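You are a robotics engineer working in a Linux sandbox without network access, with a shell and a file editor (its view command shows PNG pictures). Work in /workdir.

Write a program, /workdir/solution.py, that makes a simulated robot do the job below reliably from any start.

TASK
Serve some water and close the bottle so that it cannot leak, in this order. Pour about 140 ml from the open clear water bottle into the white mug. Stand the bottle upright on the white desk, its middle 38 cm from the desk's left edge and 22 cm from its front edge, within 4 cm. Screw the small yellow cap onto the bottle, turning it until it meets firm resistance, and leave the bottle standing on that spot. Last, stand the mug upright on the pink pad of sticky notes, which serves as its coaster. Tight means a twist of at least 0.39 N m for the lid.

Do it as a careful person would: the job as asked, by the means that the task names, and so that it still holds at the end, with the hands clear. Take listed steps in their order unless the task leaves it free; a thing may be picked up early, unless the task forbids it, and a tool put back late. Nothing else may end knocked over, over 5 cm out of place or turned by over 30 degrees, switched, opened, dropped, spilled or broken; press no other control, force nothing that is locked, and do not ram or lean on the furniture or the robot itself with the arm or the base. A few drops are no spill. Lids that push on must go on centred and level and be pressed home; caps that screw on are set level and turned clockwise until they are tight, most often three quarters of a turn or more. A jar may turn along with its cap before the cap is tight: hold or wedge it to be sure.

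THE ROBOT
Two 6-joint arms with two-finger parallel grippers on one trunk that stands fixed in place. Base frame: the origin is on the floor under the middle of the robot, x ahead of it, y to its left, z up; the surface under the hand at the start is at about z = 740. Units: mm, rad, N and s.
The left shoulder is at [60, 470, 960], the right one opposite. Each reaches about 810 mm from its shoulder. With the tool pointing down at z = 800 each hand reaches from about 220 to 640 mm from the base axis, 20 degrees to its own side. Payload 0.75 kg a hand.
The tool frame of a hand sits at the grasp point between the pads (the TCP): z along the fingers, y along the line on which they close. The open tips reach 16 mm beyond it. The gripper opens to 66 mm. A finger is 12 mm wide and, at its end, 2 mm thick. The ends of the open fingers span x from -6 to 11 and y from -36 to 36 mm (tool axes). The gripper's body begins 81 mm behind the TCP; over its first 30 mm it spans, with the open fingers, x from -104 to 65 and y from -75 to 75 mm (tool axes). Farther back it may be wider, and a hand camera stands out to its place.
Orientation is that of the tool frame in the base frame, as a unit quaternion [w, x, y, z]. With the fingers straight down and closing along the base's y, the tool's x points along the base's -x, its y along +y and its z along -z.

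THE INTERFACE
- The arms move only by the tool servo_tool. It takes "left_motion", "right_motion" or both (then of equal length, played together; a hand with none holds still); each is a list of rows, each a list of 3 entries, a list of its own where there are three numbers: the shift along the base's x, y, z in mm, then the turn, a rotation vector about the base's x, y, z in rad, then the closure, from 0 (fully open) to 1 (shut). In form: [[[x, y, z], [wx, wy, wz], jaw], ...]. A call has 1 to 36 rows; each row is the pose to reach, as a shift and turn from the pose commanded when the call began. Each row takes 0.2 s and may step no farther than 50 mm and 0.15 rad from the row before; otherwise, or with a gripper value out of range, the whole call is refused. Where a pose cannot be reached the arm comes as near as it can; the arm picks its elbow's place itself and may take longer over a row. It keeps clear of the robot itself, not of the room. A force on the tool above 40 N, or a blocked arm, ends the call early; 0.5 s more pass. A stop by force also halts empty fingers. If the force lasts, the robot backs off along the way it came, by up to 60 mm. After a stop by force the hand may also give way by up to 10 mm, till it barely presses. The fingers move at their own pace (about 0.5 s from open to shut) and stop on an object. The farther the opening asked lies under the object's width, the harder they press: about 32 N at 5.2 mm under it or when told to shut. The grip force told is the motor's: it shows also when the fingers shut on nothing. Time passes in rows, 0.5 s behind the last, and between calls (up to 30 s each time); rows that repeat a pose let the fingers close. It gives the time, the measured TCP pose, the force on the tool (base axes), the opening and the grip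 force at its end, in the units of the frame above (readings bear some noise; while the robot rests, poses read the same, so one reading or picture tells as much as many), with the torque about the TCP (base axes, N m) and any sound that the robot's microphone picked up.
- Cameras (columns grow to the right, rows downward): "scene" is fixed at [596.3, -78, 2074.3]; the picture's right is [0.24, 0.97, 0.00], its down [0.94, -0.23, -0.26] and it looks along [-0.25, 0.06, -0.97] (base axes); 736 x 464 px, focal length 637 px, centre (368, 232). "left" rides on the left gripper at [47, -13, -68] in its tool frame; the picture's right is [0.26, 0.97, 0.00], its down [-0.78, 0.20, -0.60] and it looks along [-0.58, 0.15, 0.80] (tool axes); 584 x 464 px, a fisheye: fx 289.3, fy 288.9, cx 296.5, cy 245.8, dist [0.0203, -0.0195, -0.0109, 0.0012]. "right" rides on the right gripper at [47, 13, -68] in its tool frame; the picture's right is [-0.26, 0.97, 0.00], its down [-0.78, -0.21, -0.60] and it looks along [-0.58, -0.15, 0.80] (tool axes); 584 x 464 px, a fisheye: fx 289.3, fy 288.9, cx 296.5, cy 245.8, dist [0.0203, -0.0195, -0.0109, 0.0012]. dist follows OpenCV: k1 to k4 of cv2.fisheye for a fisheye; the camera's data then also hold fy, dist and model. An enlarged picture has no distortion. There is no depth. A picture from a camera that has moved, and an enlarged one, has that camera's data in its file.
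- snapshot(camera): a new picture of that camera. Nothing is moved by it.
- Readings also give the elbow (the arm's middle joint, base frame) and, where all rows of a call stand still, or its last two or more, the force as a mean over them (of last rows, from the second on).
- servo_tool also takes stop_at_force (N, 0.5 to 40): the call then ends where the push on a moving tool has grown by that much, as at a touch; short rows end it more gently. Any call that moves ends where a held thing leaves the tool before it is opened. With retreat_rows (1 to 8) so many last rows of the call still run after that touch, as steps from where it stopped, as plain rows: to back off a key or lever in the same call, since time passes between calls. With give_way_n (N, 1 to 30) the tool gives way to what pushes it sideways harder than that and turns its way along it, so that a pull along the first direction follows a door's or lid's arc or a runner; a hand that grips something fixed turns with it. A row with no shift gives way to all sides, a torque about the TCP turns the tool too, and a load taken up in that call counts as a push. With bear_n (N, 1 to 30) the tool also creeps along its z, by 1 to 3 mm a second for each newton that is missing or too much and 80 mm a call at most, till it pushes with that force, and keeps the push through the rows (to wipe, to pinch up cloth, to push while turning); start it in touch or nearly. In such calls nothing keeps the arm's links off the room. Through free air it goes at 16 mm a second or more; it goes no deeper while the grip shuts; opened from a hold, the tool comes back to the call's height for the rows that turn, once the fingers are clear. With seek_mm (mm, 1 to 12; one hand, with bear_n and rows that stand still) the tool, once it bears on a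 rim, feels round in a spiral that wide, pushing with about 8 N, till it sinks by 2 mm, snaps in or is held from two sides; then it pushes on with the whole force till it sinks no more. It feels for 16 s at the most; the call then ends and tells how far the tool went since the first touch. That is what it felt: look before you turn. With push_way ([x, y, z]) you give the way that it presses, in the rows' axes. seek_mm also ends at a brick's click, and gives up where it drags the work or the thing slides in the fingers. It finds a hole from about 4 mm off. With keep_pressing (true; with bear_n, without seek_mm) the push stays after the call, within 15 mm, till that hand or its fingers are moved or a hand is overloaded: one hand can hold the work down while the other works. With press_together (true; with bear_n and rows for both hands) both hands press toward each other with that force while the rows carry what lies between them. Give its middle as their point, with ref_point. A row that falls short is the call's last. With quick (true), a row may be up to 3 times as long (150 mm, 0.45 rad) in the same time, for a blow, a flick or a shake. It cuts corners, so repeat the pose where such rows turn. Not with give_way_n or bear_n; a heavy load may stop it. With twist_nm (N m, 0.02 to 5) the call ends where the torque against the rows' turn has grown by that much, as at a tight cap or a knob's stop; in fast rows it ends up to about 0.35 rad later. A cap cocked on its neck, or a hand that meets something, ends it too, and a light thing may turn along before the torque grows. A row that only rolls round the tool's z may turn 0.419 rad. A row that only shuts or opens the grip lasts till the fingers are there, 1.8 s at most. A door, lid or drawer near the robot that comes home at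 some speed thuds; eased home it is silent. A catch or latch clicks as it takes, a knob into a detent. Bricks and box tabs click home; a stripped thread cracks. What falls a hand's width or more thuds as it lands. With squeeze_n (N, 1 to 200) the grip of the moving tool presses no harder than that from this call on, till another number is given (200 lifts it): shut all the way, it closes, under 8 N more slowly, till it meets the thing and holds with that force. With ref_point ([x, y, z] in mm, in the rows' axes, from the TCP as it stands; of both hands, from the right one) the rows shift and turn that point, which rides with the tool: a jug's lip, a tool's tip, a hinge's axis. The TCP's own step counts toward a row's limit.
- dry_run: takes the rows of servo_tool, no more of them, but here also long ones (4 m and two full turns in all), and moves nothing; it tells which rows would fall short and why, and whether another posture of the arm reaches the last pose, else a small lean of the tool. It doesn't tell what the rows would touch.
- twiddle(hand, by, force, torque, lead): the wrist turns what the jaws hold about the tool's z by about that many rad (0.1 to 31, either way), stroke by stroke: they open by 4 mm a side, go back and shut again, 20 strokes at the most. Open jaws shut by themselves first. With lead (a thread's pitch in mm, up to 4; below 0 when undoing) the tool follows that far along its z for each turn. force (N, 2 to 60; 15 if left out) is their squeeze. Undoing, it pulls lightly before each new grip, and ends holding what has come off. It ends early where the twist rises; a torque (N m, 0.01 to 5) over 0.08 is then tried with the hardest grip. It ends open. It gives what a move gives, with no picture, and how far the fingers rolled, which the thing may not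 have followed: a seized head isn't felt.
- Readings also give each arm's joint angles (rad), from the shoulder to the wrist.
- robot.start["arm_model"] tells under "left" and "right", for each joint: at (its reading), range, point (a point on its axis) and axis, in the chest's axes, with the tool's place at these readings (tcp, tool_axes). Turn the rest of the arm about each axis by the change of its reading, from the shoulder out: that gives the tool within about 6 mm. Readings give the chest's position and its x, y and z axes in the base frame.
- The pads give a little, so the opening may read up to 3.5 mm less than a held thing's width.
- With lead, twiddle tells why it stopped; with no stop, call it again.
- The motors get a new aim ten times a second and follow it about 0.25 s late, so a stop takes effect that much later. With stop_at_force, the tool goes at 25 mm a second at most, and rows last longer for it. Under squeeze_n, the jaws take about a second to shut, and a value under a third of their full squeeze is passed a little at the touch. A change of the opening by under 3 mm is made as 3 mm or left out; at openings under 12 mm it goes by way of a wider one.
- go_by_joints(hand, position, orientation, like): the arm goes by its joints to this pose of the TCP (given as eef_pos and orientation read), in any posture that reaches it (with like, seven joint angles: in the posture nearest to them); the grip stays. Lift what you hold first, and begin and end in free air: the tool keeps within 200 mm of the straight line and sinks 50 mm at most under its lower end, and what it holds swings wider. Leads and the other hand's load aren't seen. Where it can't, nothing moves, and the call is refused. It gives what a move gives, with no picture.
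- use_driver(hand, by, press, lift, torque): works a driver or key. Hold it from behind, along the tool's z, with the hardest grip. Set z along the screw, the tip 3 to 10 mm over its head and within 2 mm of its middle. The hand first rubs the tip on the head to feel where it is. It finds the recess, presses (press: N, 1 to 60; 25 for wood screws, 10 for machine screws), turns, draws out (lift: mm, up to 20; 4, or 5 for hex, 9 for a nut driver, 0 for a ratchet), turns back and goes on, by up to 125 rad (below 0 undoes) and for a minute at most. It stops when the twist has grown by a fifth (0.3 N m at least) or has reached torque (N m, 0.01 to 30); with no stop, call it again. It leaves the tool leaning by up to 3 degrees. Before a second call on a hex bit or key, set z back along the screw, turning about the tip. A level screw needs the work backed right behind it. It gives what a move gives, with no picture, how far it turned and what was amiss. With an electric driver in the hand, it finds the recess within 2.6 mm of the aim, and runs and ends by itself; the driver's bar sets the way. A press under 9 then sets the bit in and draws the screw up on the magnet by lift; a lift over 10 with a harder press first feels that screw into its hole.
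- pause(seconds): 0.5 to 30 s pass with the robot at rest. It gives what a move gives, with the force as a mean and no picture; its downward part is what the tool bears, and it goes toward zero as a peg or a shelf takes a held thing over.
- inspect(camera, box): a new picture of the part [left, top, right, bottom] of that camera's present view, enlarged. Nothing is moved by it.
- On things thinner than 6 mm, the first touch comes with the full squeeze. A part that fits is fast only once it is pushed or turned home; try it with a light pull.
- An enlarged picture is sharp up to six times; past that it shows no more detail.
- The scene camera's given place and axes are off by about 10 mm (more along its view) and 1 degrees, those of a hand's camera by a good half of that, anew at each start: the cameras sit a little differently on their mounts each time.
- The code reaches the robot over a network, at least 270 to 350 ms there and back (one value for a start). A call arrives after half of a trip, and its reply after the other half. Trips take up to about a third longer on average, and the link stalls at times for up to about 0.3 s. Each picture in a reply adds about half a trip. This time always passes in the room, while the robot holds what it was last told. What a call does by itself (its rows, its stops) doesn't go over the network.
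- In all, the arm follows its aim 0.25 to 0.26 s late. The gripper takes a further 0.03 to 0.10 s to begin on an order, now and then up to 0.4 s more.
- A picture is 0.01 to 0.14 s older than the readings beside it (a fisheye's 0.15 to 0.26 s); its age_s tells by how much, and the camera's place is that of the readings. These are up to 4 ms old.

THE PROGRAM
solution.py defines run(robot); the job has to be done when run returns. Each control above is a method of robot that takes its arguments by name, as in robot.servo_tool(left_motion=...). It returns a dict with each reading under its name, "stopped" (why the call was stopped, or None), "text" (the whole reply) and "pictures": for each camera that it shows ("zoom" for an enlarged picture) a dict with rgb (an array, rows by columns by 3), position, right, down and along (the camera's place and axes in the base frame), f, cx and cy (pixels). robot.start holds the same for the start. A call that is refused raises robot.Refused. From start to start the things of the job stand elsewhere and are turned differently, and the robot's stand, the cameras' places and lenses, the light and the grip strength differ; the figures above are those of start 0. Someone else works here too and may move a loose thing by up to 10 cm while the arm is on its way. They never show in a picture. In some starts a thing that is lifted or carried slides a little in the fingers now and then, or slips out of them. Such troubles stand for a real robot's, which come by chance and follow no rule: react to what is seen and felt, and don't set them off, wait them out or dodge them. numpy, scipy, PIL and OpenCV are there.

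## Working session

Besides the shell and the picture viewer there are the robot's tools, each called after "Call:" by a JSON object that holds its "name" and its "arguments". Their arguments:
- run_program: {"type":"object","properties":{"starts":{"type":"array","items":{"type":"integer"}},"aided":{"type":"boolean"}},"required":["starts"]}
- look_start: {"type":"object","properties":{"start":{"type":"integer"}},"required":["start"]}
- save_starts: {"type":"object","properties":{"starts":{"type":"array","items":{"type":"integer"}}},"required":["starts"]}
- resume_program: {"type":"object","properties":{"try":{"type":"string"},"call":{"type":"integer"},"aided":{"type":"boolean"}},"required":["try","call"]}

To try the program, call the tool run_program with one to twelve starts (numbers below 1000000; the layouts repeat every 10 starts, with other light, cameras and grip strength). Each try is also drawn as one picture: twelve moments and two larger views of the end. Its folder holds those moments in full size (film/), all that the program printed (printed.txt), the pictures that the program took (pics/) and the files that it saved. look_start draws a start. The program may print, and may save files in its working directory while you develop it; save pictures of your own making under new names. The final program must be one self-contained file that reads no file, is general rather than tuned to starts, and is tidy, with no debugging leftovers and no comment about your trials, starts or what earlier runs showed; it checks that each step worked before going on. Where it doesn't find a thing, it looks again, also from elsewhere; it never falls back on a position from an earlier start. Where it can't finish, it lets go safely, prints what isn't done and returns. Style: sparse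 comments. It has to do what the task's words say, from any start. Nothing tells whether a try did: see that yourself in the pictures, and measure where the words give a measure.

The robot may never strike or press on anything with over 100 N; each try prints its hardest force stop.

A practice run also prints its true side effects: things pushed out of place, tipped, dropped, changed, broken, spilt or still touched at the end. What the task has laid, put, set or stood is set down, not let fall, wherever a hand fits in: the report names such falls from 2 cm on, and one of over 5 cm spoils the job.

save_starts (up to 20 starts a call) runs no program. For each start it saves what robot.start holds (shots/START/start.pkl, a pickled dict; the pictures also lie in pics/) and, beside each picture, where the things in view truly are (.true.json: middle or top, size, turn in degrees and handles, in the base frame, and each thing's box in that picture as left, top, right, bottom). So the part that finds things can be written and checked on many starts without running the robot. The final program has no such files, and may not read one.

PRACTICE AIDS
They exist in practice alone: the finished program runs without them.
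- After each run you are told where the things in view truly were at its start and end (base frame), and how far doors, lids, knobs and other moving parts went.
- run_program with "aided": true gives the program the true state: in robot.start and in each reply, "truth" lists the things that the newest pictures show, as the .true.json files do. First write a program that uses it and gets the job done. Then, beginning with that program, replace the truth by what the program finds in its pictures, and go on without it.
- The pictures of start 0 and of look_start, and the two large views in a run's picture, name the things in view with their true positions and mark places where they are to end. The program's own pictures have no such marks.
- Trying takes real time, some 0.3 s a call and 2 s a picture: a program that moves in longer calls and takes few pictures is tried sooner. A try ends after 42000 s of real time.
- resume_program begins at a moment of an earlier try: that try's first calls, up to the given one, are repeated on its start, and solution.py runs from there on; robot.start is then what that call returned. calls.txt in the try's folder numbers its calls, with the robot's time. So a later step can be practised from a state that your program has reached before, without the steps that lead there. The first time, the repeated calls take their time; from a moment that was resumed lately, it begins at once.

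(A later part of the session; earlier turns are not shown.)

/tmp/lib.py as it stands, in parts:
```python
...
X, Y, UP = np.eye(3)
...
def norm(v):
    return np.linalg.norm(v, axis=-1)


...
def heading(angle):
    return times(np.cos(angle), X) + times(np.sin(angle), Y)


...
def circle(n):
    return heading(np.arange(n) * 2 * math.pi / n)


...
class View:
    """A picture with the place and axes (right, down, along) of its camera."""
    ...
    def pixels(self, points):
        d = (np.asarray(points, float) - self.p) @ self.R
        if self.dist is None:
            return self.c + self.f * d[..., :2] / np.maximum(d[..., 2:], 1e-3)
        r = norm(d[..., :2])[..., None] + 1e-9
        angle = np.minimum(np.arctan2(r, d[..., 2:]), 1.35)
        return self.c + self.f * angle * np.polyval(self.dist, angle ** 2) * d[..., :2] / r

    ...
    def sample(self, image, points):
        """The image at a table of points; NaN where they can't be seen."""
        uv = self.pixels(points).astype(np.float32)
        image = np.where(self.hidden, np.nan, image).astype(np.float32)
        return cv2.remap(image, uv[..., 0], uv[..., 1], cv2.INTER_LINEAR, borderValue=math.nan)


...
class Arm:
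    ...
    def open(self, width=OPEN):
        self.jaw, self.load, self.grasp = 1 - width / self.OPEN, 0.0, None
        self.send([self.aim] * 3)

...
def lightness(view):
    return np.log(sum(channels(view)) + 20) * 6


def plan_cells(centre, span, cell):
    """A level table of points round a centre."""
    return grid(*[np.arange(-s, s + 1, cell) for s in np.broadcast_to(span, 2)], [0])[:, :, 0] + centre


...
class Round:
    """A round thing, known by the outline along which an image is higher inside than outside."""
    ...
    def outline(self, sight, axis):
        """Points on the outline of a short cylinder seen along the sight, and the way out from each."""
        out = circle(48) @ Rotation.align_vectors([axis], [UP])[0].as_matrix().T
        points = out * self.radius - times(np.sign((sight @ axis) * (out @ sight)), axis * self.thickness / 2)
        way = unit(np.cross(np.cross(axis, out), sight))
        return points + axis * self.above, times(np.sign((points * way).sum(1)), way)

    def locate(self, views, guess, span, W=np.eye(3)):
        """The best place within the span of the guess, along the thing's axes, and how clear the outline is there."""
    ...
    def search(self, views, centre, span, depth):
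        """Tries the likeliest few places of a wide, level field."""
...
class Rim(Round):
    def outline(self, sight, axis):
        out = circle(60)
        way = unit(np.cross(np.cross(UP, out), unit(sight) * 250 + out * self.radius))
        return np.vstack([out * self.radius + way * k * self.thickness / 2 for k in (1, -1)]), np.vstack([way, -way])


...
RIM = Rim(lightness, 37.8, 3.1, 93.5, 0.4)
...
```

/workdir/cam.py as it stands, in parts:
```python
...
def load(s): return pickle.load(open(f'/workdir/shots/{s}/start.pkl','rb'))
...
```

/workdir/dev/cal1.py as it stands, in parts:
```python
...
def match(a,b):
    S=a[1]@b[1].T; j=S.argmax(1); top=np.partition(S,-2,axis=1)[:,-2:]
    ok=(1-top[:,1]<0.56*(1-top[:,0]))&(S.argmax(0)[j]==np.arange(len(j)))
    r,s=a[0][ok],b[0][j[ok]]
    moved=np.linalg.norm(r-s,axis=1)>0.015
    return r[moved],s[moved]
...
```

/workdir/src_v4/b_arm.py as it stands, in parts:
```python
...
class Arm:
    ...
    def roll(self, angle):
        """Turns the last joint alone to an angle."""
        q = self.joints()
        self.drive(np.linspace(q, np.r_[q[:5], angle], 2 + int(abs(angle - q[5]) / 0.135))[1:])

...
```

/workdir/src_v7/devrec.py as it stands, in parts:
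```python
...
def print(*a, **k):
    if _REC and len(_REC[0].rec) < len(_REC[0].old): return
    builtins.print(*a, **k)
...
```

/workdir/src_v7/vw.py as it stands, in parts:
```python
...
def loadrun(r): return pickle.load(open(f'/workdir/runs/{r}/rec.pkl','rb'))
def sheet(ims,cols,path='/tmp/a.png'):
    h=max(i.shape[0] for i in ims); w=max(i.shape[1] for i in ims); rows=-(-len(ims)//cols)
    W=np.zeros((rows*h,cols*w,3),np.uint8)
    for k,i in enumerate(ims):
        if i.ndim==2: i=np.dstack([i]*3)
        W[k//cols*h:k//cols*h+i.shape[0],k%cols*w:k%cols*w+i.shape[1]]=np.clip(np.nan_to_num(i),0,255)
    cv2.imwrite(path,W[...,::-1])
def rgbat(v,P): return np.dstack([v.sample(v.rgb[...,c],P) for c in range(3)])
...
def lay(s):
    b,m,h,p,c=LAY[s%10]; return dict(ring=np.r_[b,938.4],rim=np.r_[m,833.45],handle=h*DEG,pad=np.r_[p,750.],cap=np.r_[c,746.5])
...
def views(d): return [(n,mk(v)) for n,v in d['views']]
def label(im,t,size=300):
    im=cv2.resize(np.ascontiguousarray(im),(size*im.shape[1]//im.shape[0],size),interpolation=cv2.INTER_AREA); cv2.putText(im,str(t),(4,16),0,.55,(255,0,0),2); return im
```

View /workdir/runs/032_start38/film.png

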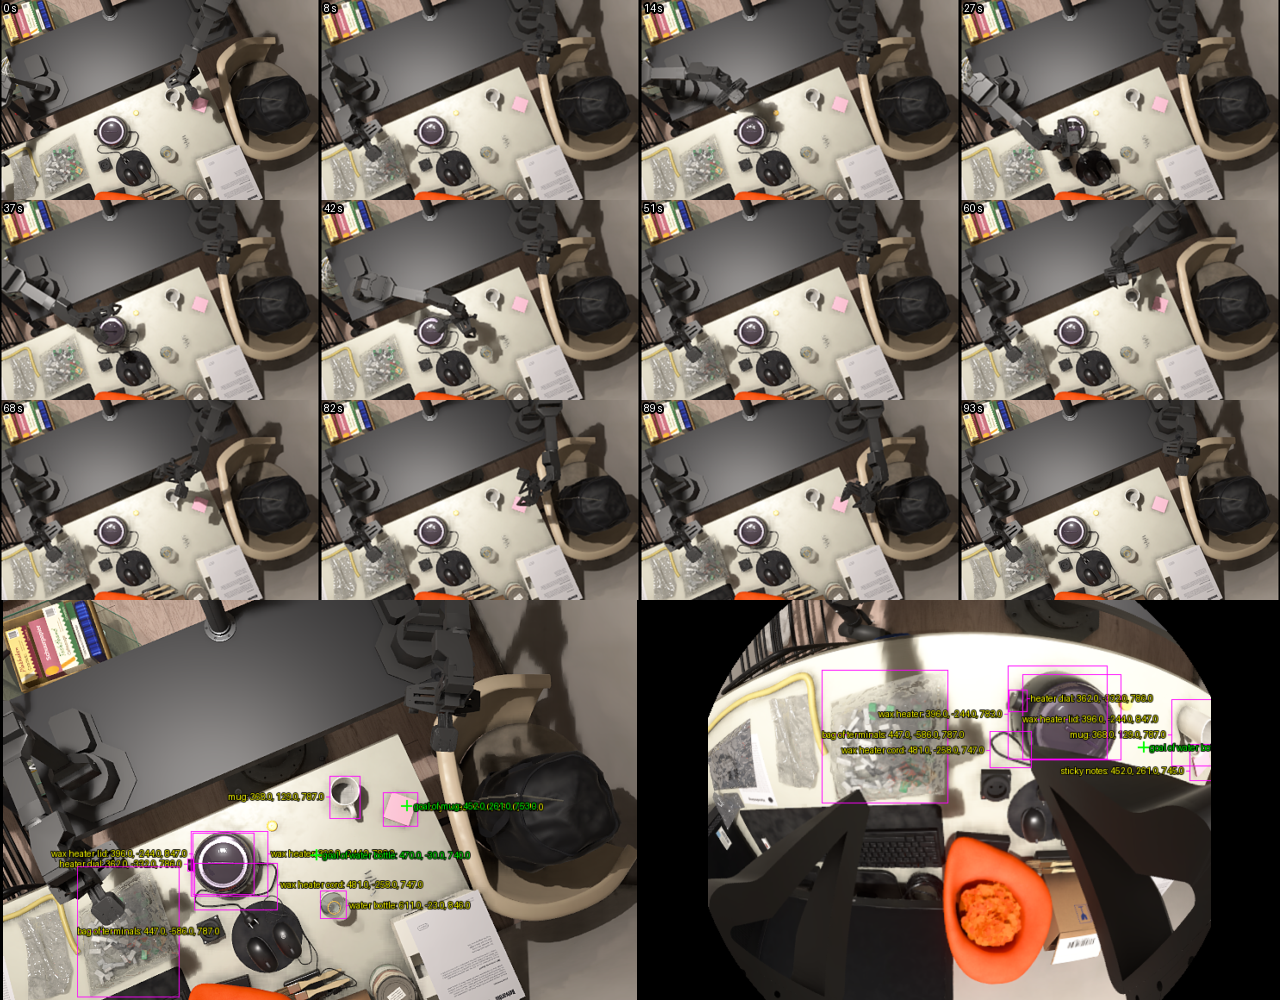

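```bash
cd /workdir; cat > /tmp/q1.py <<'E'
import sys; sys.path.insert(0,'/workdir/src')
from vw import *
d=loadrun('032_start38'); V=[v for n,v in views(d)][:18]
T=lay(38)
print(RIM.locate(V,T['rim'],(6,6,9)))
import lib
old=Round.locate
def loc(self,views,g,span,W=np.eye(3)):
    r=old(self,views,g,span,W); print('cand',g,r); return r
Round.locate=loc
RIM.search(V,np.array([440,20,833.5]),(260,330),9)
Round.locate=old
t=RIM.locate(V,T['rim'],(6,6,9))[0]; f=np.array([693.66,-135.84,827.24])
ims=[]
for c in (t,f):
  for v in V:
    P=plan_cells(c,60,1); ims.append(label(np.nan_to_num(rgbat(v,P)).astype(np.uint8),round(RIM.locate([v],c,(.1,.1,0))[1],2),170))
sheet(ims,9)
E
python3 /tmp/q1.py; grep -n -i -E "stop" runs/032_start39/printed.txt | cut -c1-200; python3 - <<'E'
import pickle
d=pickle.load(open('/workdir/runs/032_start39/rec.pkl','rb'))
for i,(n,k,r) in enumerate(d['rec']):
    if r.get('stopped'): print(i+1,n,[x for x in k],r['stopped'][:200], r['right_contact_force'])
E
```

```text
(array([347.07, 131.12, 836.13]), np.float64(0.43957941586218613))
cand [348.  132.5 833.5] (array([346.99, 131.08, 836.2 ]), np.float64(0.4394877148485814))
cand [ 685.5 -125.5  833.5] (array([ 693.66, -135.84,  827.24]), np.float64(0.45411165486789346))
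cand [ 592.5 -152.5  833.5] (array([ 598.38, -157.3 ,  822.89]), np.float64(0.40389746027917456))
cand [ 568.5 -145.   833.5] (array([ 576.3 , -154.12,  837.32]), np.float64(0.36999819229634745))
133:[200] turn 149 -0.04 stopped in row 5 (right hand): the torque grew by the amount asked; the commanded pose is now the measured one [-0.12 -0.78 -0.22] [0.08, 0.03, 0.07] 55.4
136:[203] turn 254 -0.35 stopped in row 12 (right hand): the torque grew by the amount asked; the commanded pose is now the measured one [-0.1   1.37 -0.41] [-0.15, -0.37, 0.43] 55.4
195 servo_tool ['right_motion'] stopped in row 2 (right hand): the force on the tool passed its limit at 40 N (the readings are from after the stop); the commanded pose is now the measured one [-19.7, -20.4, -11.0]
200 servo_tool ['right_motion', 'twist_nm'] stopped in row 5 (right hand): the torque grew by the amount asked; the commanded pose is now the measured one [-20.0, -15.0, -9.1]
203 servo_tool ['right_motion', 'twist_nm'] stopped in row 12 (right hand): the torque grew by the amount asked; the commanded pose is now the measured one [-0.6, 1.1, 2.4]
```

View /tmp/a.png

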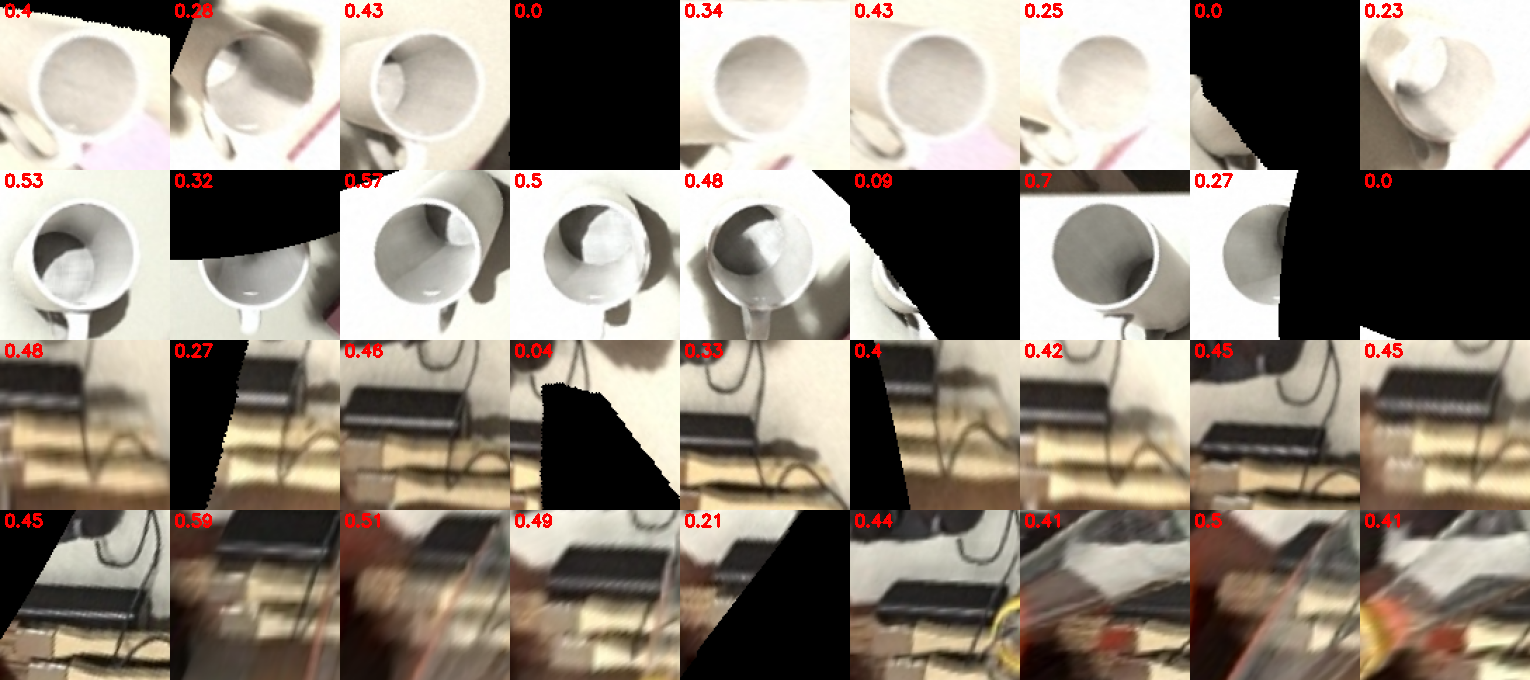

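```bash
cd /workdir; ls runs/*/rec.pkl | tr '\n' ' '; ls shots | tr '\n' ' '; cat > /tmp/q2.py <<'E'
import sys,glob; sys.path.insert(0,'/workdir/src')
from vw import *
for f in sorted(glob.glob('/workdir/runs/*/rec.pkl')):
    try: d=pickle.load(open(f,'rb'))
    except Exception as e: print(f,e); continue
    print(f.split('/')[3], [k for k in d if k not in('start','rec','notes')], len(d.get('views',[])), end=' | ')
E
python3 /tmp/q2.py
```

```text
runs/003_start0/rec.pkl runs/005_start0/rec.pkl runs/005_start6/rec.pkl runs/006_start0/rec.pkl runs/007_start0/rec.pkl runs/009_start0/rec.pkl runs/019_start10/rec.pkl runs/019_start11/rec.pkl runs/019_start12/rec.pkl runs/019_start13/rec.pkl runs/019_start14/rec.pkl runs/019_start15/rec.pkl runs/019_start16/rec.pkl runs/019_start17/rec.pkl runs/019_start18/rec.pkl runs/019_start19/rec.pkl runs/029_start35/rec.pkl runs/029_start37/rec.pkl runs/032_start100/rec.pkl runs/032_start38/rec.pkl runs/032_start39/rec.pkl runs/032_start40/rec.pkl runs/032_start41/rec.pkl runs/032_start42/rec.pkl runs/032_start44/rec.pkl runs/032_start45/rec.pkl 0 1 10 11 12 13 14 15 16 17 18 19 2 3 4 5 6 7 8 9 Traceback (most recent call last):
  File "/tmp/q2.py", line 6, in <module>
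    print(f.split('/')[3], [k for k in d if k not in('start','rec','notes')], len(d.get('views',[])), end=' | ')
                                                                                  ^^^^^
AttributeError: 'tuple' object has no attribute 'get'
```

Call:
{"name": "save_starts", "arguments": {"starts": [200,201,202,203,204,205,206,207,208,209,210,211,212,213,214,215,216,217,218,219]}}

```text
shots/200: start.pkl, pics/000_scene.true.json, pics/000_right.true.json, pics/000_left.true.json
shots/201: start.pkl, pics/000_scene.true.json, pics/000_right.true.json, pics/000_left.true.json
shots/202: start.pkl, pics/000_scene.true.json, pics/000_right.true.json, pics/000_left.true.json
shots/203: start.pkl, pics/000_scene.true.json, pics/000_right.true.json, pics/000_left.true.json
shots/204: start.pkl, pics/000_scene.true.json, pics/000_right.true.json, pics/000_left.true.json
shots/205: start.pkl, pics/000_scene.true.json, pics/000_right.true.json, pics/000_left.true.json
shots/206: start.pkl, pics/000_scene.true.json, pics/000_right.true.json, pics/000_left.true.json
shots/207: start.pkl, pics/000_scene.true.json, pics/000_right.true.json, pics/000_left.true.json
shots/208: start.pkl, pics/000_scene.true.json, pics/000_right.true.json, pics/000_left.true.json
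shots/209: start.pkl, pics/000_scene.true.json, pics/000_right.true.json, pics/000_left.true.json
shots/210: start.pkl, pics/000_scene.true.json, pics/000_right.true.json, pics/000_left.true.json
shots/211: start.pkl, pics/000_scene.true.json, pics/000_right.true.json, pics/000_left.true.json
shots/212: start.pkl, pics/000_scene.true.json, pics/000_right.true.json, pics/000_left.true.json
shots/213: start.pkl, pics/000_scene.true.json, pics/000_right.true.json, pics/000_left.true.json
shots/214: start.pkl, pics/000_scene.true.json, pics/000_right.true.json, pics/000_left.true.json
shots/215: start.pkl, pics/000_scene.true.json, pics/000_right.true.json, pics/000_left.true.json
shots/216: start.pkl, pics/000_scene.true.json, pics/000_right.true.json, pics/000_left.true.json
shots/217: start.pkl, pics/000_scene.true.json, pics/000_right.true.json, pics/000_left.true.json
shots/218: start.pkl, pics/000_scene.true.json, pics/000_right.true.json, pics/000_left.true.json
shots/219: start.pkl, pics/000_scene.true.json, pics/000_right.true.json, pics/000_left.true.json
```

Call:
{"name": "save_starts", "arguments": {"starts": [220,221,222,223,224,225,226,227,228,229,230,231,232,233,234,235,236,237,238,239]}}

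```text
shots/220: start.pkl, pics/000_scene.true.json, pics/000_right.true.json, pics/000_left.true.json
shots/221: start.pkl, pics/000_scene.true.json, pics/000_right.true.json, pics/000_left.true.json
shots/222: start.pkl, pics/000_scene.true.json, pics/000_right.true.json, pics/000_left.true.json
shots/223: start.pkl, pics/000_scene.true.json, pics/000_right.true.json, pics/000_left.true.json
shots/224: start.pkl, pics/000_scene.true.json, pics/000_right.true.json, pics/000_left.true.json
shots/225: start.pkl, pics/000_scene.true.json, pics/000_right.true.json, pics/000_left.true.json
shots/226: start.pkl, pics/000_scene.true.json, pics/000_right.true.json, pics/000_left.true.json
shots/227: start.pkl, pics/000_scene.true.json, pics/000_right.true.json, pics/000_left.true.json
shots/228: start.pkl, pics/000_scene.true.json, pics/000_right.true.json, pics/000_left.true.json
shots/229: start.pkl, pics/000_scene.true.json, pics/000_right.true.json, pics/000_left.true.json
shots/230: start.pkl, pics/000_scene.true.json, pics/000_right.true.json, pics/000_left.true.json
shots/231: start.pkl, pics/000_scene.true.json, pics/000_right.true.json, pics/000_left.true.json
shots/232: start.pkl, pics/000_scene.true.json, pics/000_right.true.json, pics/000_left.true.json
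shots/233: start.pkl, pics/000_scene.true.json, pics/000_right.true.json, pics/000_left.true.json
shots/234: start.pkl, pics/000_scene.true.json, pics/000_right.true.json, pics/000_left.true.json
shots/235: start.pkl, pics/000_scene.true.json, pics/000_right.true.json, pics/000_left.true.json
shots/236: start.pkl, pics/000_scene.true.json, pics/000_right.true.json, pics/000_left.true.json
shots/237: start.pkl, pics/000_scene.true.json, pics/000_right.true.json, pics/000_left.true.json
shots/238: start.pkl, pics/000_scene.true.json, pics/000_right.true.json, pics/000_left.true.json
shots/239: start.pkl, pics/000_scene.true.json, pics/000_right.true.json, pics/000_left.true.json
```

Call:
{"name": "save_starts", "arguments": {"starts": [240,241,242,243,244,245,246,247,248,249,250,251,252,253,254,255,256,257,258,259]}}

```text
shots/240: start.pkl, pics/000_scene.true.json, pics/000_right.true.json, pics/000_left.true.json
shots/241: start.pkl, pics/000_scene.true.json, pics/000_right.true.json, pics/000_left.true.json
shots/242: start.pkl, pics/000_scene.true.json, pics/000_right.true.json, pics/000_left.true.json
shots/243: start.pkl, pics/000_scene.true.json, pics/000_right.true.json, pics/000_left.true.json
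shots/244: start.pkl, pics/000_scene.true.json, pics/000_right.true.json, pics/000_left.true.json
shots/245: start.pkl, pics/000_scene.true.json, pics/000_right.true.json, pics/000_left.true.json
shots/246: start.pkl, pics/000_scene.true.json, pics/000_right.true.json, pics/000_left.true.json
shots/247: start.pkl, pics/000_scene.true.json, pics/000_right.true.json, pics/000_left.true.json
shots/248: start.pkl, pics/000_scene.true.json, pics/000_right.true.json, pics/000_left.true.json
shots/249: start.pkl, pics/000_scene.true.json, pics/000_right.true.json, pics/000_left.true.json
shots/250: start.pkl, pics/000_scene.true.json, pics/000_right.true.json, pics/000_left.true.json
shots/251: start.pkl, pics/000_scene.true.json, pics/000_right.true.json, pics/000_left.true.json
shots/252: start.pkl, pics/000_scene.true.json, pics/000_right.true.json, pics/000_left.true.json
shots/253: start.pkl, pics/000_scene.true.json, pics/000_right.true.json, pics/000_left.true.json
shots/254: start.pkl, pics/000_scene.true.json, pics/000_right.true.json, pics/000_left.true.json
shots/255: start.pkl, pics/000_scene.true.json, pics/000_right.true.json, pics/000_left.true.json
shots/256: start.pkl, pics/000_scene.true.json, pics/000_right.true.json, pics/000_left.true.json
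shots/257: start.pkl, pics/000_scene.true.json, pics/000_right.true.json, pics/000_left.true.json
shots/258: start.pkl, pics/000_scene.true.json, pics/000_right.true.json, pics/000_left.true.json
shots/259: start.pkl, pics/000_scene.true.json, pics/000_right.true.json, pics/000_left.true.json
```

Call:
{"name": "save_starts", "arguments": {"starts": [260,261,262,263,264,265,266,267,268,269,270,271,272,273,274,275,276,277,278,38]}}

```text
shots/260: start.pkl, pics/000_scene.true.json, pics/000_right.true.json, pics/000_left.true.json
shots/261: start.pkl, pics/000_scene.true.json, pics/000_right.true.json, pics/000_left.true.json
shots/262: start.pkl, pics/000_scene.true.json, pics/000_right.true.json, pics/000_left.true.json
shots/263: start.pkl, pics/000_scene.true.json, pics/000_right.true.json, pics/000_left.true.json
shots/264: start.pkl, pics/000_scene.true.json, pics/000_right.true.json, pics/000_left.true.json
shots/265: start.pkl, pics/000_scene.true.json, pics/000_right.true.json, pics/000_left.true.json
shots/266: start.pkl, pics/000_scene.true.json, pics/000_right.true.json, pics/000_left.true.json
shots/267: start.pkl, pics/000_scene.true.json, pics/000_right.true.json, pics/000_left.true.json
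shots/268: start.pkl, pics/000_scene.true.json, pics/000_right.true.json, pics/000_left.true.json
shots/269: start.pkl, pics/000_scene.true.json, pics/000_right.true.json, pics/000_left.true.json
shots/270: start.pkl, pics/000_scene.true.json, pics/000_right.true.json, pics/000_left.true.json
shots/271: start.pkl, pics/000_scene.true.json, pics/000_right.true.json, pics/000_left.true.json
shots/272: start.pkl, pics/000_scene.true.json, pics/000_right.true.json, pics/000_left.true.json
shots/273: start.pkl, pics/000_scene.true.json, pics/000_right.true.json, pics/000_left.true.json
shots/274: start.pkl, pics/000_scene.true.json, pics/000_right.true.json, pics/000_left.true.json
shots/275: start.pkl, pics/000_scene.true.json, pics/000_right.true.json, pics/000_left.true.json
shots/276: start.pkl, pics/000_scene.true.json, pics/000_right.true.json, pics/000_left.true.json
shots/277: start.pkl, pics/000_scene.true.json, pics/000_right.true.json, pics/000_left.true.json
shots/278: start.pkl, pics/000_scene.true.json, pics/000_right.true.json, pics/000_left.true.json
shots/38: start.pkl, pics/000_scene.true.json, pics/000_right.true.json, pics/000_left.true.json
```

```bash
cd /workdir; cat > /tmp/q3.py <<'E'
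import sys,glob,os; sys.path.insert(0,'/workdir/src')
from vw import *
rows=[];ims={}
for s in sorted(map(int,os.listdir('/workdir/shots'))):
    st=pickle.load(open(f'/workdir/shots/{s}/start.pkl','rb')); T=lay(s); r=[s]
    for side in ('left','right'):
        v=View(st['pictures'][side]); P=plan_cells(T['cap']+[90,170,-6],(130,200),4)
        c=rgbat(v,P).reshape(-1,3); c=c[np.isfinite(c[:,0])]; c=c[c.sum(1)>200]
        k=c[c.sum(1)>np.percentile(c.sum(1),40)]
        u=c[c.max(1)<245]
        g=v.rgb.astype(np.float32)[...,1]; hp=np.abs(g-cv2.medianBlur(g,3)); n=v.sample(cv2.blur(hp,(5,5)),P); m=v.sample(g,P)
        r+=[np.median(k.mean(1)),np.median(u[:,0]/u[:,2]),np.median(2*u[:,1]/(u[:,0]+u[:,2])),np.nanmedian(n[(m>100)&(m<240)])]
        ims[s,side]=v.rgb
    rows.append(r)
R=np.array(rows); names='L R/B G n'.split()
print(R[R[:,0]==38])
for j in range(1,9):
    o=np.argsort(R[:,j]); f=lambda I:' '.join(f'{int(R[i,0])}:{R[i,j]:.2f}' for i in I)
    print(['left','right'][(j-1)//4],names[(j-1)%4],'lo',f(o[:4]),'| med',round(np.median(R[:,j]),2),'| hi',f(o[-5:]))
sheet([label(ims[int(s),'left'],int(s),125) for s in R[:,0]],10)
E
python3 /tmp/q3.py
```

```text
Traceback (most recent call last):
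  File "/tmp/q3.py", line 9, in <module>
    k=c[c.sum(1)>np.percentile(c.sum(1),40)]
                 ~~~~~~~~~~~~~^^^^^^^^^^^^^
IndexError: index -1 is out of bounds for axis 0 with size 0
```

View /tmp/a.png

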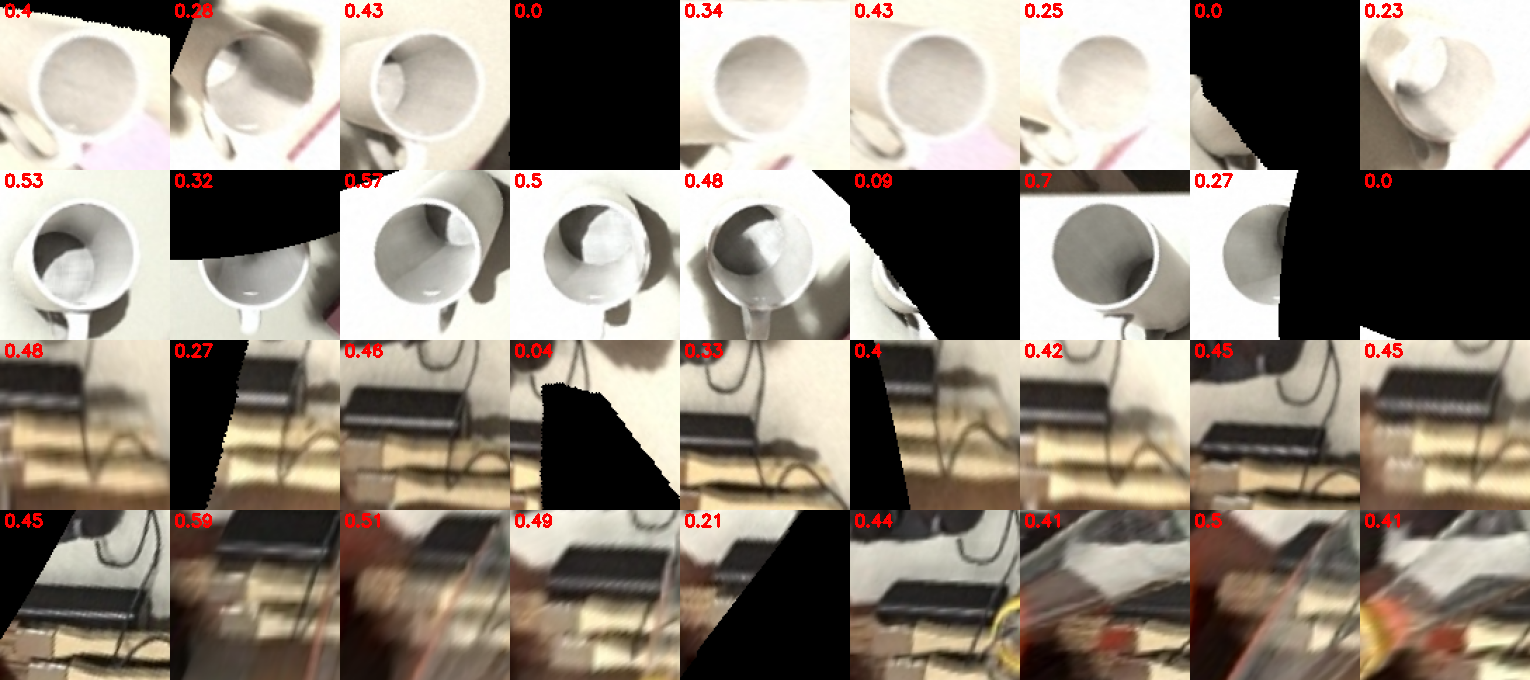

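```bash
cd /workdir; cat > /tmp/q3.py <<'E'
import sys,glob,os; sys.path.insert(0,'/workdir/src')
from vw import *
rows=[];ims={}
for s in sorted(map(int,os.listdir('/workdir/shots'))):
    st=pickle.load(open(f'/workdir/shots/{s}/start.pkl','rb')); T=lay(s); r=[s]
    for side in ('left','right'):
        v=View(st['pictures'][side]); P=plan_cells(T['cap']+[90,-300,-6],(160,700),4)
        c=rgbat(v,P).reshape(-1,3); c=c[np.isfinite(c[:,0])]; c=c[c.sum(1)>300]
        ims[s,side]=v.rgb
        if len(c)<200: r+=[np.nan]*4; continue
        k=c[c.sum(1)>=np.percentile(c.sum(1),40)]
        u=c[c.max(1)<245]
        g=v.rgb.astype(np.float32)[...,1].copy(); hp=np.abs(g-cv2.medianBlur(g,3)); n=v.sample(cv2.blur(hp,(5,5)),P); m=v.sample(g,P)
        r+=[np.median(k.mean(1)),np.median(u[:,0]/u[:,2]),np.median(2*u[:,1]/(u[:,0]+u[:,2])),np.nanpercentile(n[(m>100)&(m<240)],20)]
    rows.append(r)
R=np.array(rows); names='L R/B G n'.split()
print(R[R[:,0]==38])
for j in range(1,9):
    o=np.argsort(R[:,j]); o=o[np.isfinite(R[o,j])]; f=lambda I:' '.join(f'{int(R[i,0])}:{R[i,j]:.2f}' for i in I)
    print(['left','right'][(j-1)//4],names[(j-1)%4],'lo',f(o[:4]),'| med',round(np.nanmedian(R[:,j]),2),'| hi',f(o[-5:]))
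sheet([label(ims[int(s),'left'],int(s),125) for s in R[:,0]],10)
E
python3 /tmp/q3.py
```

```text
[[ 38.   253.05   1.06   1.03   0.61 244.13   1.11   1.02   1.07]]
left L lo 207:173.63 15:180.21 14:188.41 251:193.31 | med 230.62 | hi 38:253.05 232:254.00 243:254.35 228:254.75 249:254.79
left R/B lo 220:0.97 260:0.97 214:0.97 257:1.01 | med 1.13 | hi 245:1.29 17:1.29 240:1.35 226:1.37 267:1.38
left G lo 240:0.99 248:1.00 223:1.00 226:1.00 | med 1.03 | hi 253:1.05 244:1.06 17:1.06 256:1.06 275:1.07
left n lo 269:0.17 274:0.20 205:0.21 249:0.24 | med 0.54 | hi 209:1.03 241:1.03 211:1.06 11:1.12 232:1.21
right L lo 227:185.75 275:187.33 268:187.85 254:189.32 | med 224.8 | hi 214:249.46 270:250.14 6:253.20 266:253.64 271:254.01
right R/B lo 10:0.95 205:0.95 255:0.98 210:0.99 | med 1.12 | hi 19:1.26 245:1.26 7:1.28 213:1.30 249:1.45
right G lo 249:0.98 213:0.99 223:1.00 228:1.01 | med 1.03 | hi 230:1.05 202:1.05 256:1.06 262:1.06 275:1.07
right n lo 255:0.25 208:0.26 207:0.27 249:0.27 | med 0.61 | hi 272:1.24 14:1.27 225:1.32 17:1.32 224:1.91
```

View /tmp/a.png

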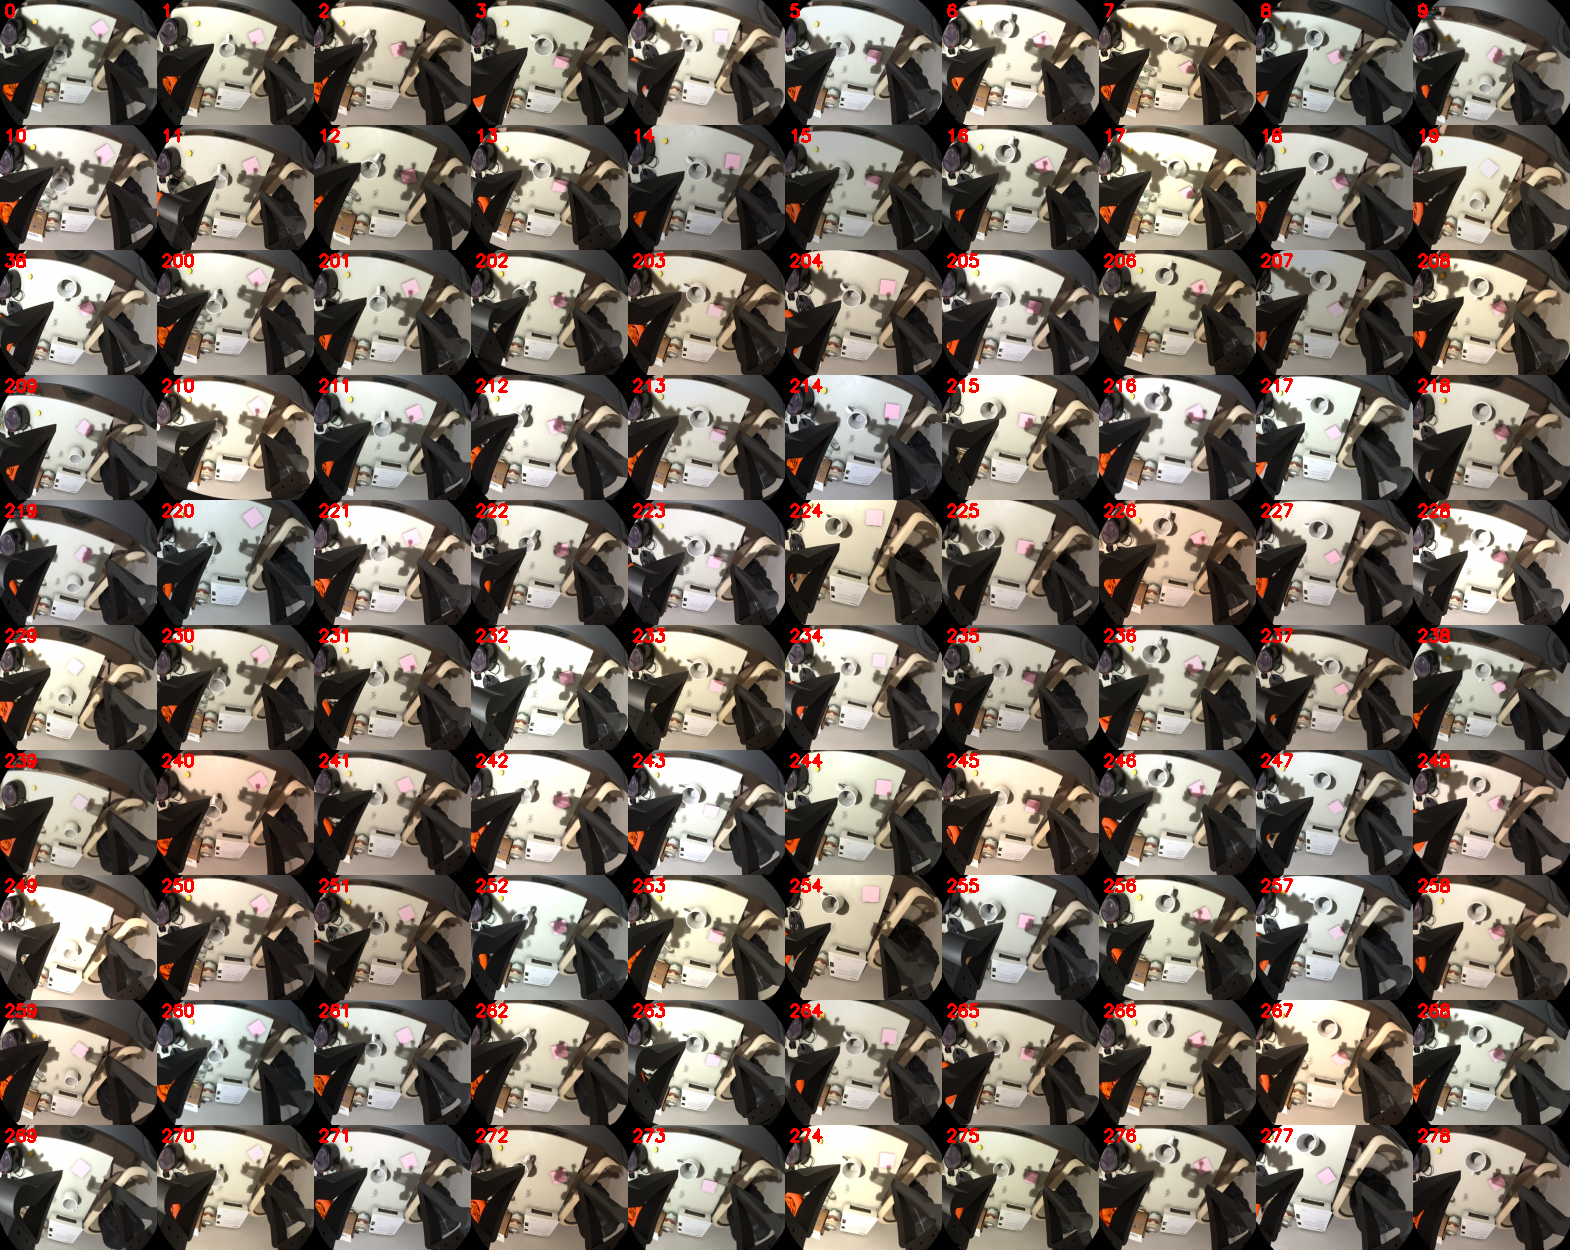

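```bash
cd /workdir; cat > /tmp/q4.py <<'E'
import sys,glob,re; sys.path.insert(0,'/workdir/src')
from vw import *
def parts(V,c):
    b=r=n=0
    for v in V:
        im=lightness(v); pts,way=RIM.outline(c-v.p,UP); gap=max(.8,1.3*norm(c-v.p)/v.f[0])
        i,o=(v.sample(im,(c+pts+way*gap*k)[None]) for k in (-1,1))
        rise=np.tanh(i-o); b+=np.nan_to_num(np.maximum(rise,-.3*rise)).mean(); n+=np.isfinite(rise).mean()
        r+=np.nan_to_num(np.tanh(np.abs(i-np.roll(i,1,1)))).mean()
    n=max(n,1,.4*len(V)); return b/n,r/n
rng=np.random.default_rng(0)
for f in sorted(glob.glob('/workdir/runs/032*/rec.pkl')):
    run=f.split('/')[3]; s=int(run.split('start')[1]); d=loadrun(run); A=views(d); V=[v for n,v in A][:18]; T=lay(s)
    t=RIM.locate(V,T['rim'],(8,8,9))[0]
    c=[]; old=Round.locate
    def loc(self,*a): r=old(self,*a); c.append(r[0]); return r
    Round.locate=loc; RIM.search(V,np.array([440,20,833.5]),(260,330),9); Round.locate=old
    print(s,'survey true',np.round(parts(V,t),2),'false',[np.round(parts(V,x),2).tolist() for x in c if norm(x-t)>5])
    out=[];fo=[]
    for line in open(f'/workdir/runs/{run}/printed.txt'):
        m=re.match(r'\[(\d+)\] (look \w+ mug|gauge) \[([^\]]*)\]',line)
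        if m:
            v=[v for n,v in A if n==int(m[1])][-1]; p=np.array(m[3].split(),float)
            out.append(parts([v],p))
            q=RIM.locate([v],p+heading(rng.uniform(0,7))*rng.uniform(30,45),(16,16,0))[0]; fo.append(parts([v],q))
    if out:
        o=np.array(out); fo=np.array(fo); print('   zoom true base %.2f..%.2f rough ..%.2f net %.2f..%.2f'%(o[:,0].min(),o[:,0].max(),o[:,1].max(),(o[:,0]-o[:,1]).min(),(o[:,0]-o[:,1]).max()),' false base ..%.2f net ..%.2f'%(fo[:,0].max(),(fo[:,0]-fo[:,1]).max()))
E
python3 /tmp/q4.py
```

```text
100 survey true [0.62 0.12] false [[0.41, 0.47]]
   zoom true base 0.63..0.92 rough ..0.29 net 0.35..0.81  false base ..0.35 net ..-0.03
38 survey true [0.44 0.1 ] false [[0.45, 0.5], [0.4, 0.45], [0.37, 0.46]]
39 survey true [0.61 0.12] false [[0.42, 0.47], [0.43, 0.49], [0.39, 0.45]]
   zoom true base 0.48..0.98 rough ..0.37 net 0.13..0.92  false base ..0.30 net ..-0.09
40 survey true [0.73 0.13] false [[0.37, 0.44]]
   zoom true base 0.68..0.98 rough ..0.27 net 0.41..0.91  false base ..0.38 net ..0.01
41 survey true [0.65 0.11] false [[0.46, 0.53], [0.43, 0.49], [0.39, 0.46]]
   zoom true base 0.55..0.97 rough ..0.33 net 0.23..0.88  false base ..0.30 net ..-0.06
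42 survey true [0.58 0.1 ] false []
   zoom true base 0.49..0.96 rough ..0.26 net 0.23..0.83  false base ..0.36 net ..-0.04
44 survey true [0.66 0.11] false [[0.45, 0.53], [0.4, 0.5]]
   zoom true base 0.60..0.97 rough ..0.30 net 0.32..0.85  false base ..0.40 net ..-0.01
45 survey true [0.68 0.11] false []
   zoom true base 0.54..0.89 rough ..0.37 net 0.17..0.72  false base ..0.38 net ..-0.06
```

```bash
cd /workdir; cat > /tmp/q5.py <<'E'
import sys,glob,re; sys.path.insert(0,'/workdir/src')
from vw import *
def parts(V,c):
    b=Round.locate(RIM,V,c,(.1,.1,0))[1]
    return [b]+[np.nanmean(np.tanh([np.abs(np.diff(v.sample(lightness(v),[c+circle(n)*37.8]))) for v in V])) for n in (60,120,200)]
rng=np.random.default_rng(0); D={k:[] for k in ('st','sf','ft','ff','zt','zf')}; low=[]
for f in sorted(glob.glob('/workdir/runs/03[2-9]*/rec.pkl')):
    run=f.split('/')[3]; s=int(run.split('start')[1]); d=loadrun(run); A=views(d); V=[v for n,v in A][:18]; T=lay(s)
    t=RIM.locate(V,T['rim'],(8,8,9))[0]
    for key,W in (('s',V),('f',sorted(V[9:],key=lambda v:norm(v.p+v.R[:,2]*220-t))[:3])):
        c=[]; old=Round.locate
        def loc(self,*a): r=old(self,*a); c.append(r[0]); return r
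        Round.locate=loc; RIM.search(W,np.array([440,20,833.5]),(260,330),9); Round.locate=old
        D[key+'t'].append(parts(W,t)); D[key+'f']+=[parts(W,x) for x in c if norm(x-t)>8]
    for line in open(f'/workdir/runs/{run}/printed.txt'):
        m=re.match(r'\[(\d+)\] (look \w+ mug|gauge) \[([^\]]*)\]',line)
        if m:
            v=[v for n,v in A if n==int(m[1])][-1]; p=np.array(m[3].split(),float)
            if m[2]=='gauge' and rng.random()>.15: continue
            D['zt'].append(parts([v],p))
            if D['zt'][-1][0]<.56:
                im=v.rgb.copy()
                for u in v.pixels(p+circle(30)*37.8): cv2.circle(im,tuple(map(int,u)),2,(255,0,0),-1)
                low.append(label(im,f'{s} {np.round(D["zt"][-1][:3],2)}',260))
            for _ in range(4):
                q=RIM.locate([v],p+heading(rng.uniform(0,7))*rng.uniform(28,90),(16,16,0))[0]; D['zf'].append(parts([v],q))
for j in (1,2,3):
  for k in (0,.6,1,1.5):
    if k==0 and j>1: continue
    print(j,k,{n:(round(float(np.nanmin(x)),2) if n[1]=='t' else round(float(np.nanmax(x)),2)) for n,v in D.items() for x in [np.array(v)[:,0]-k*np.array(v)[:,j]]})
sheet(low,5)
E
python3 /tmp/q5.py 2>&1 | grep -v Warn
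```

```text
Traceback (most recent call last):
  File "/tmp/q5.py", line 30, in <module>
    print(j,k,{n:(round(float(np.nanmin(x)),2) if n[1]=='t' else round(float(np.nanmax(x)),2)) for n,v in D.items() for x in [np.array(v)[:,0]-k*np.array(v)[:,j]]})
                                                                                                                              ~~~~~~~~~~~^^^^^
IndexError: too many indices for array: array is 1-dimensional, but 2 were indexed
```

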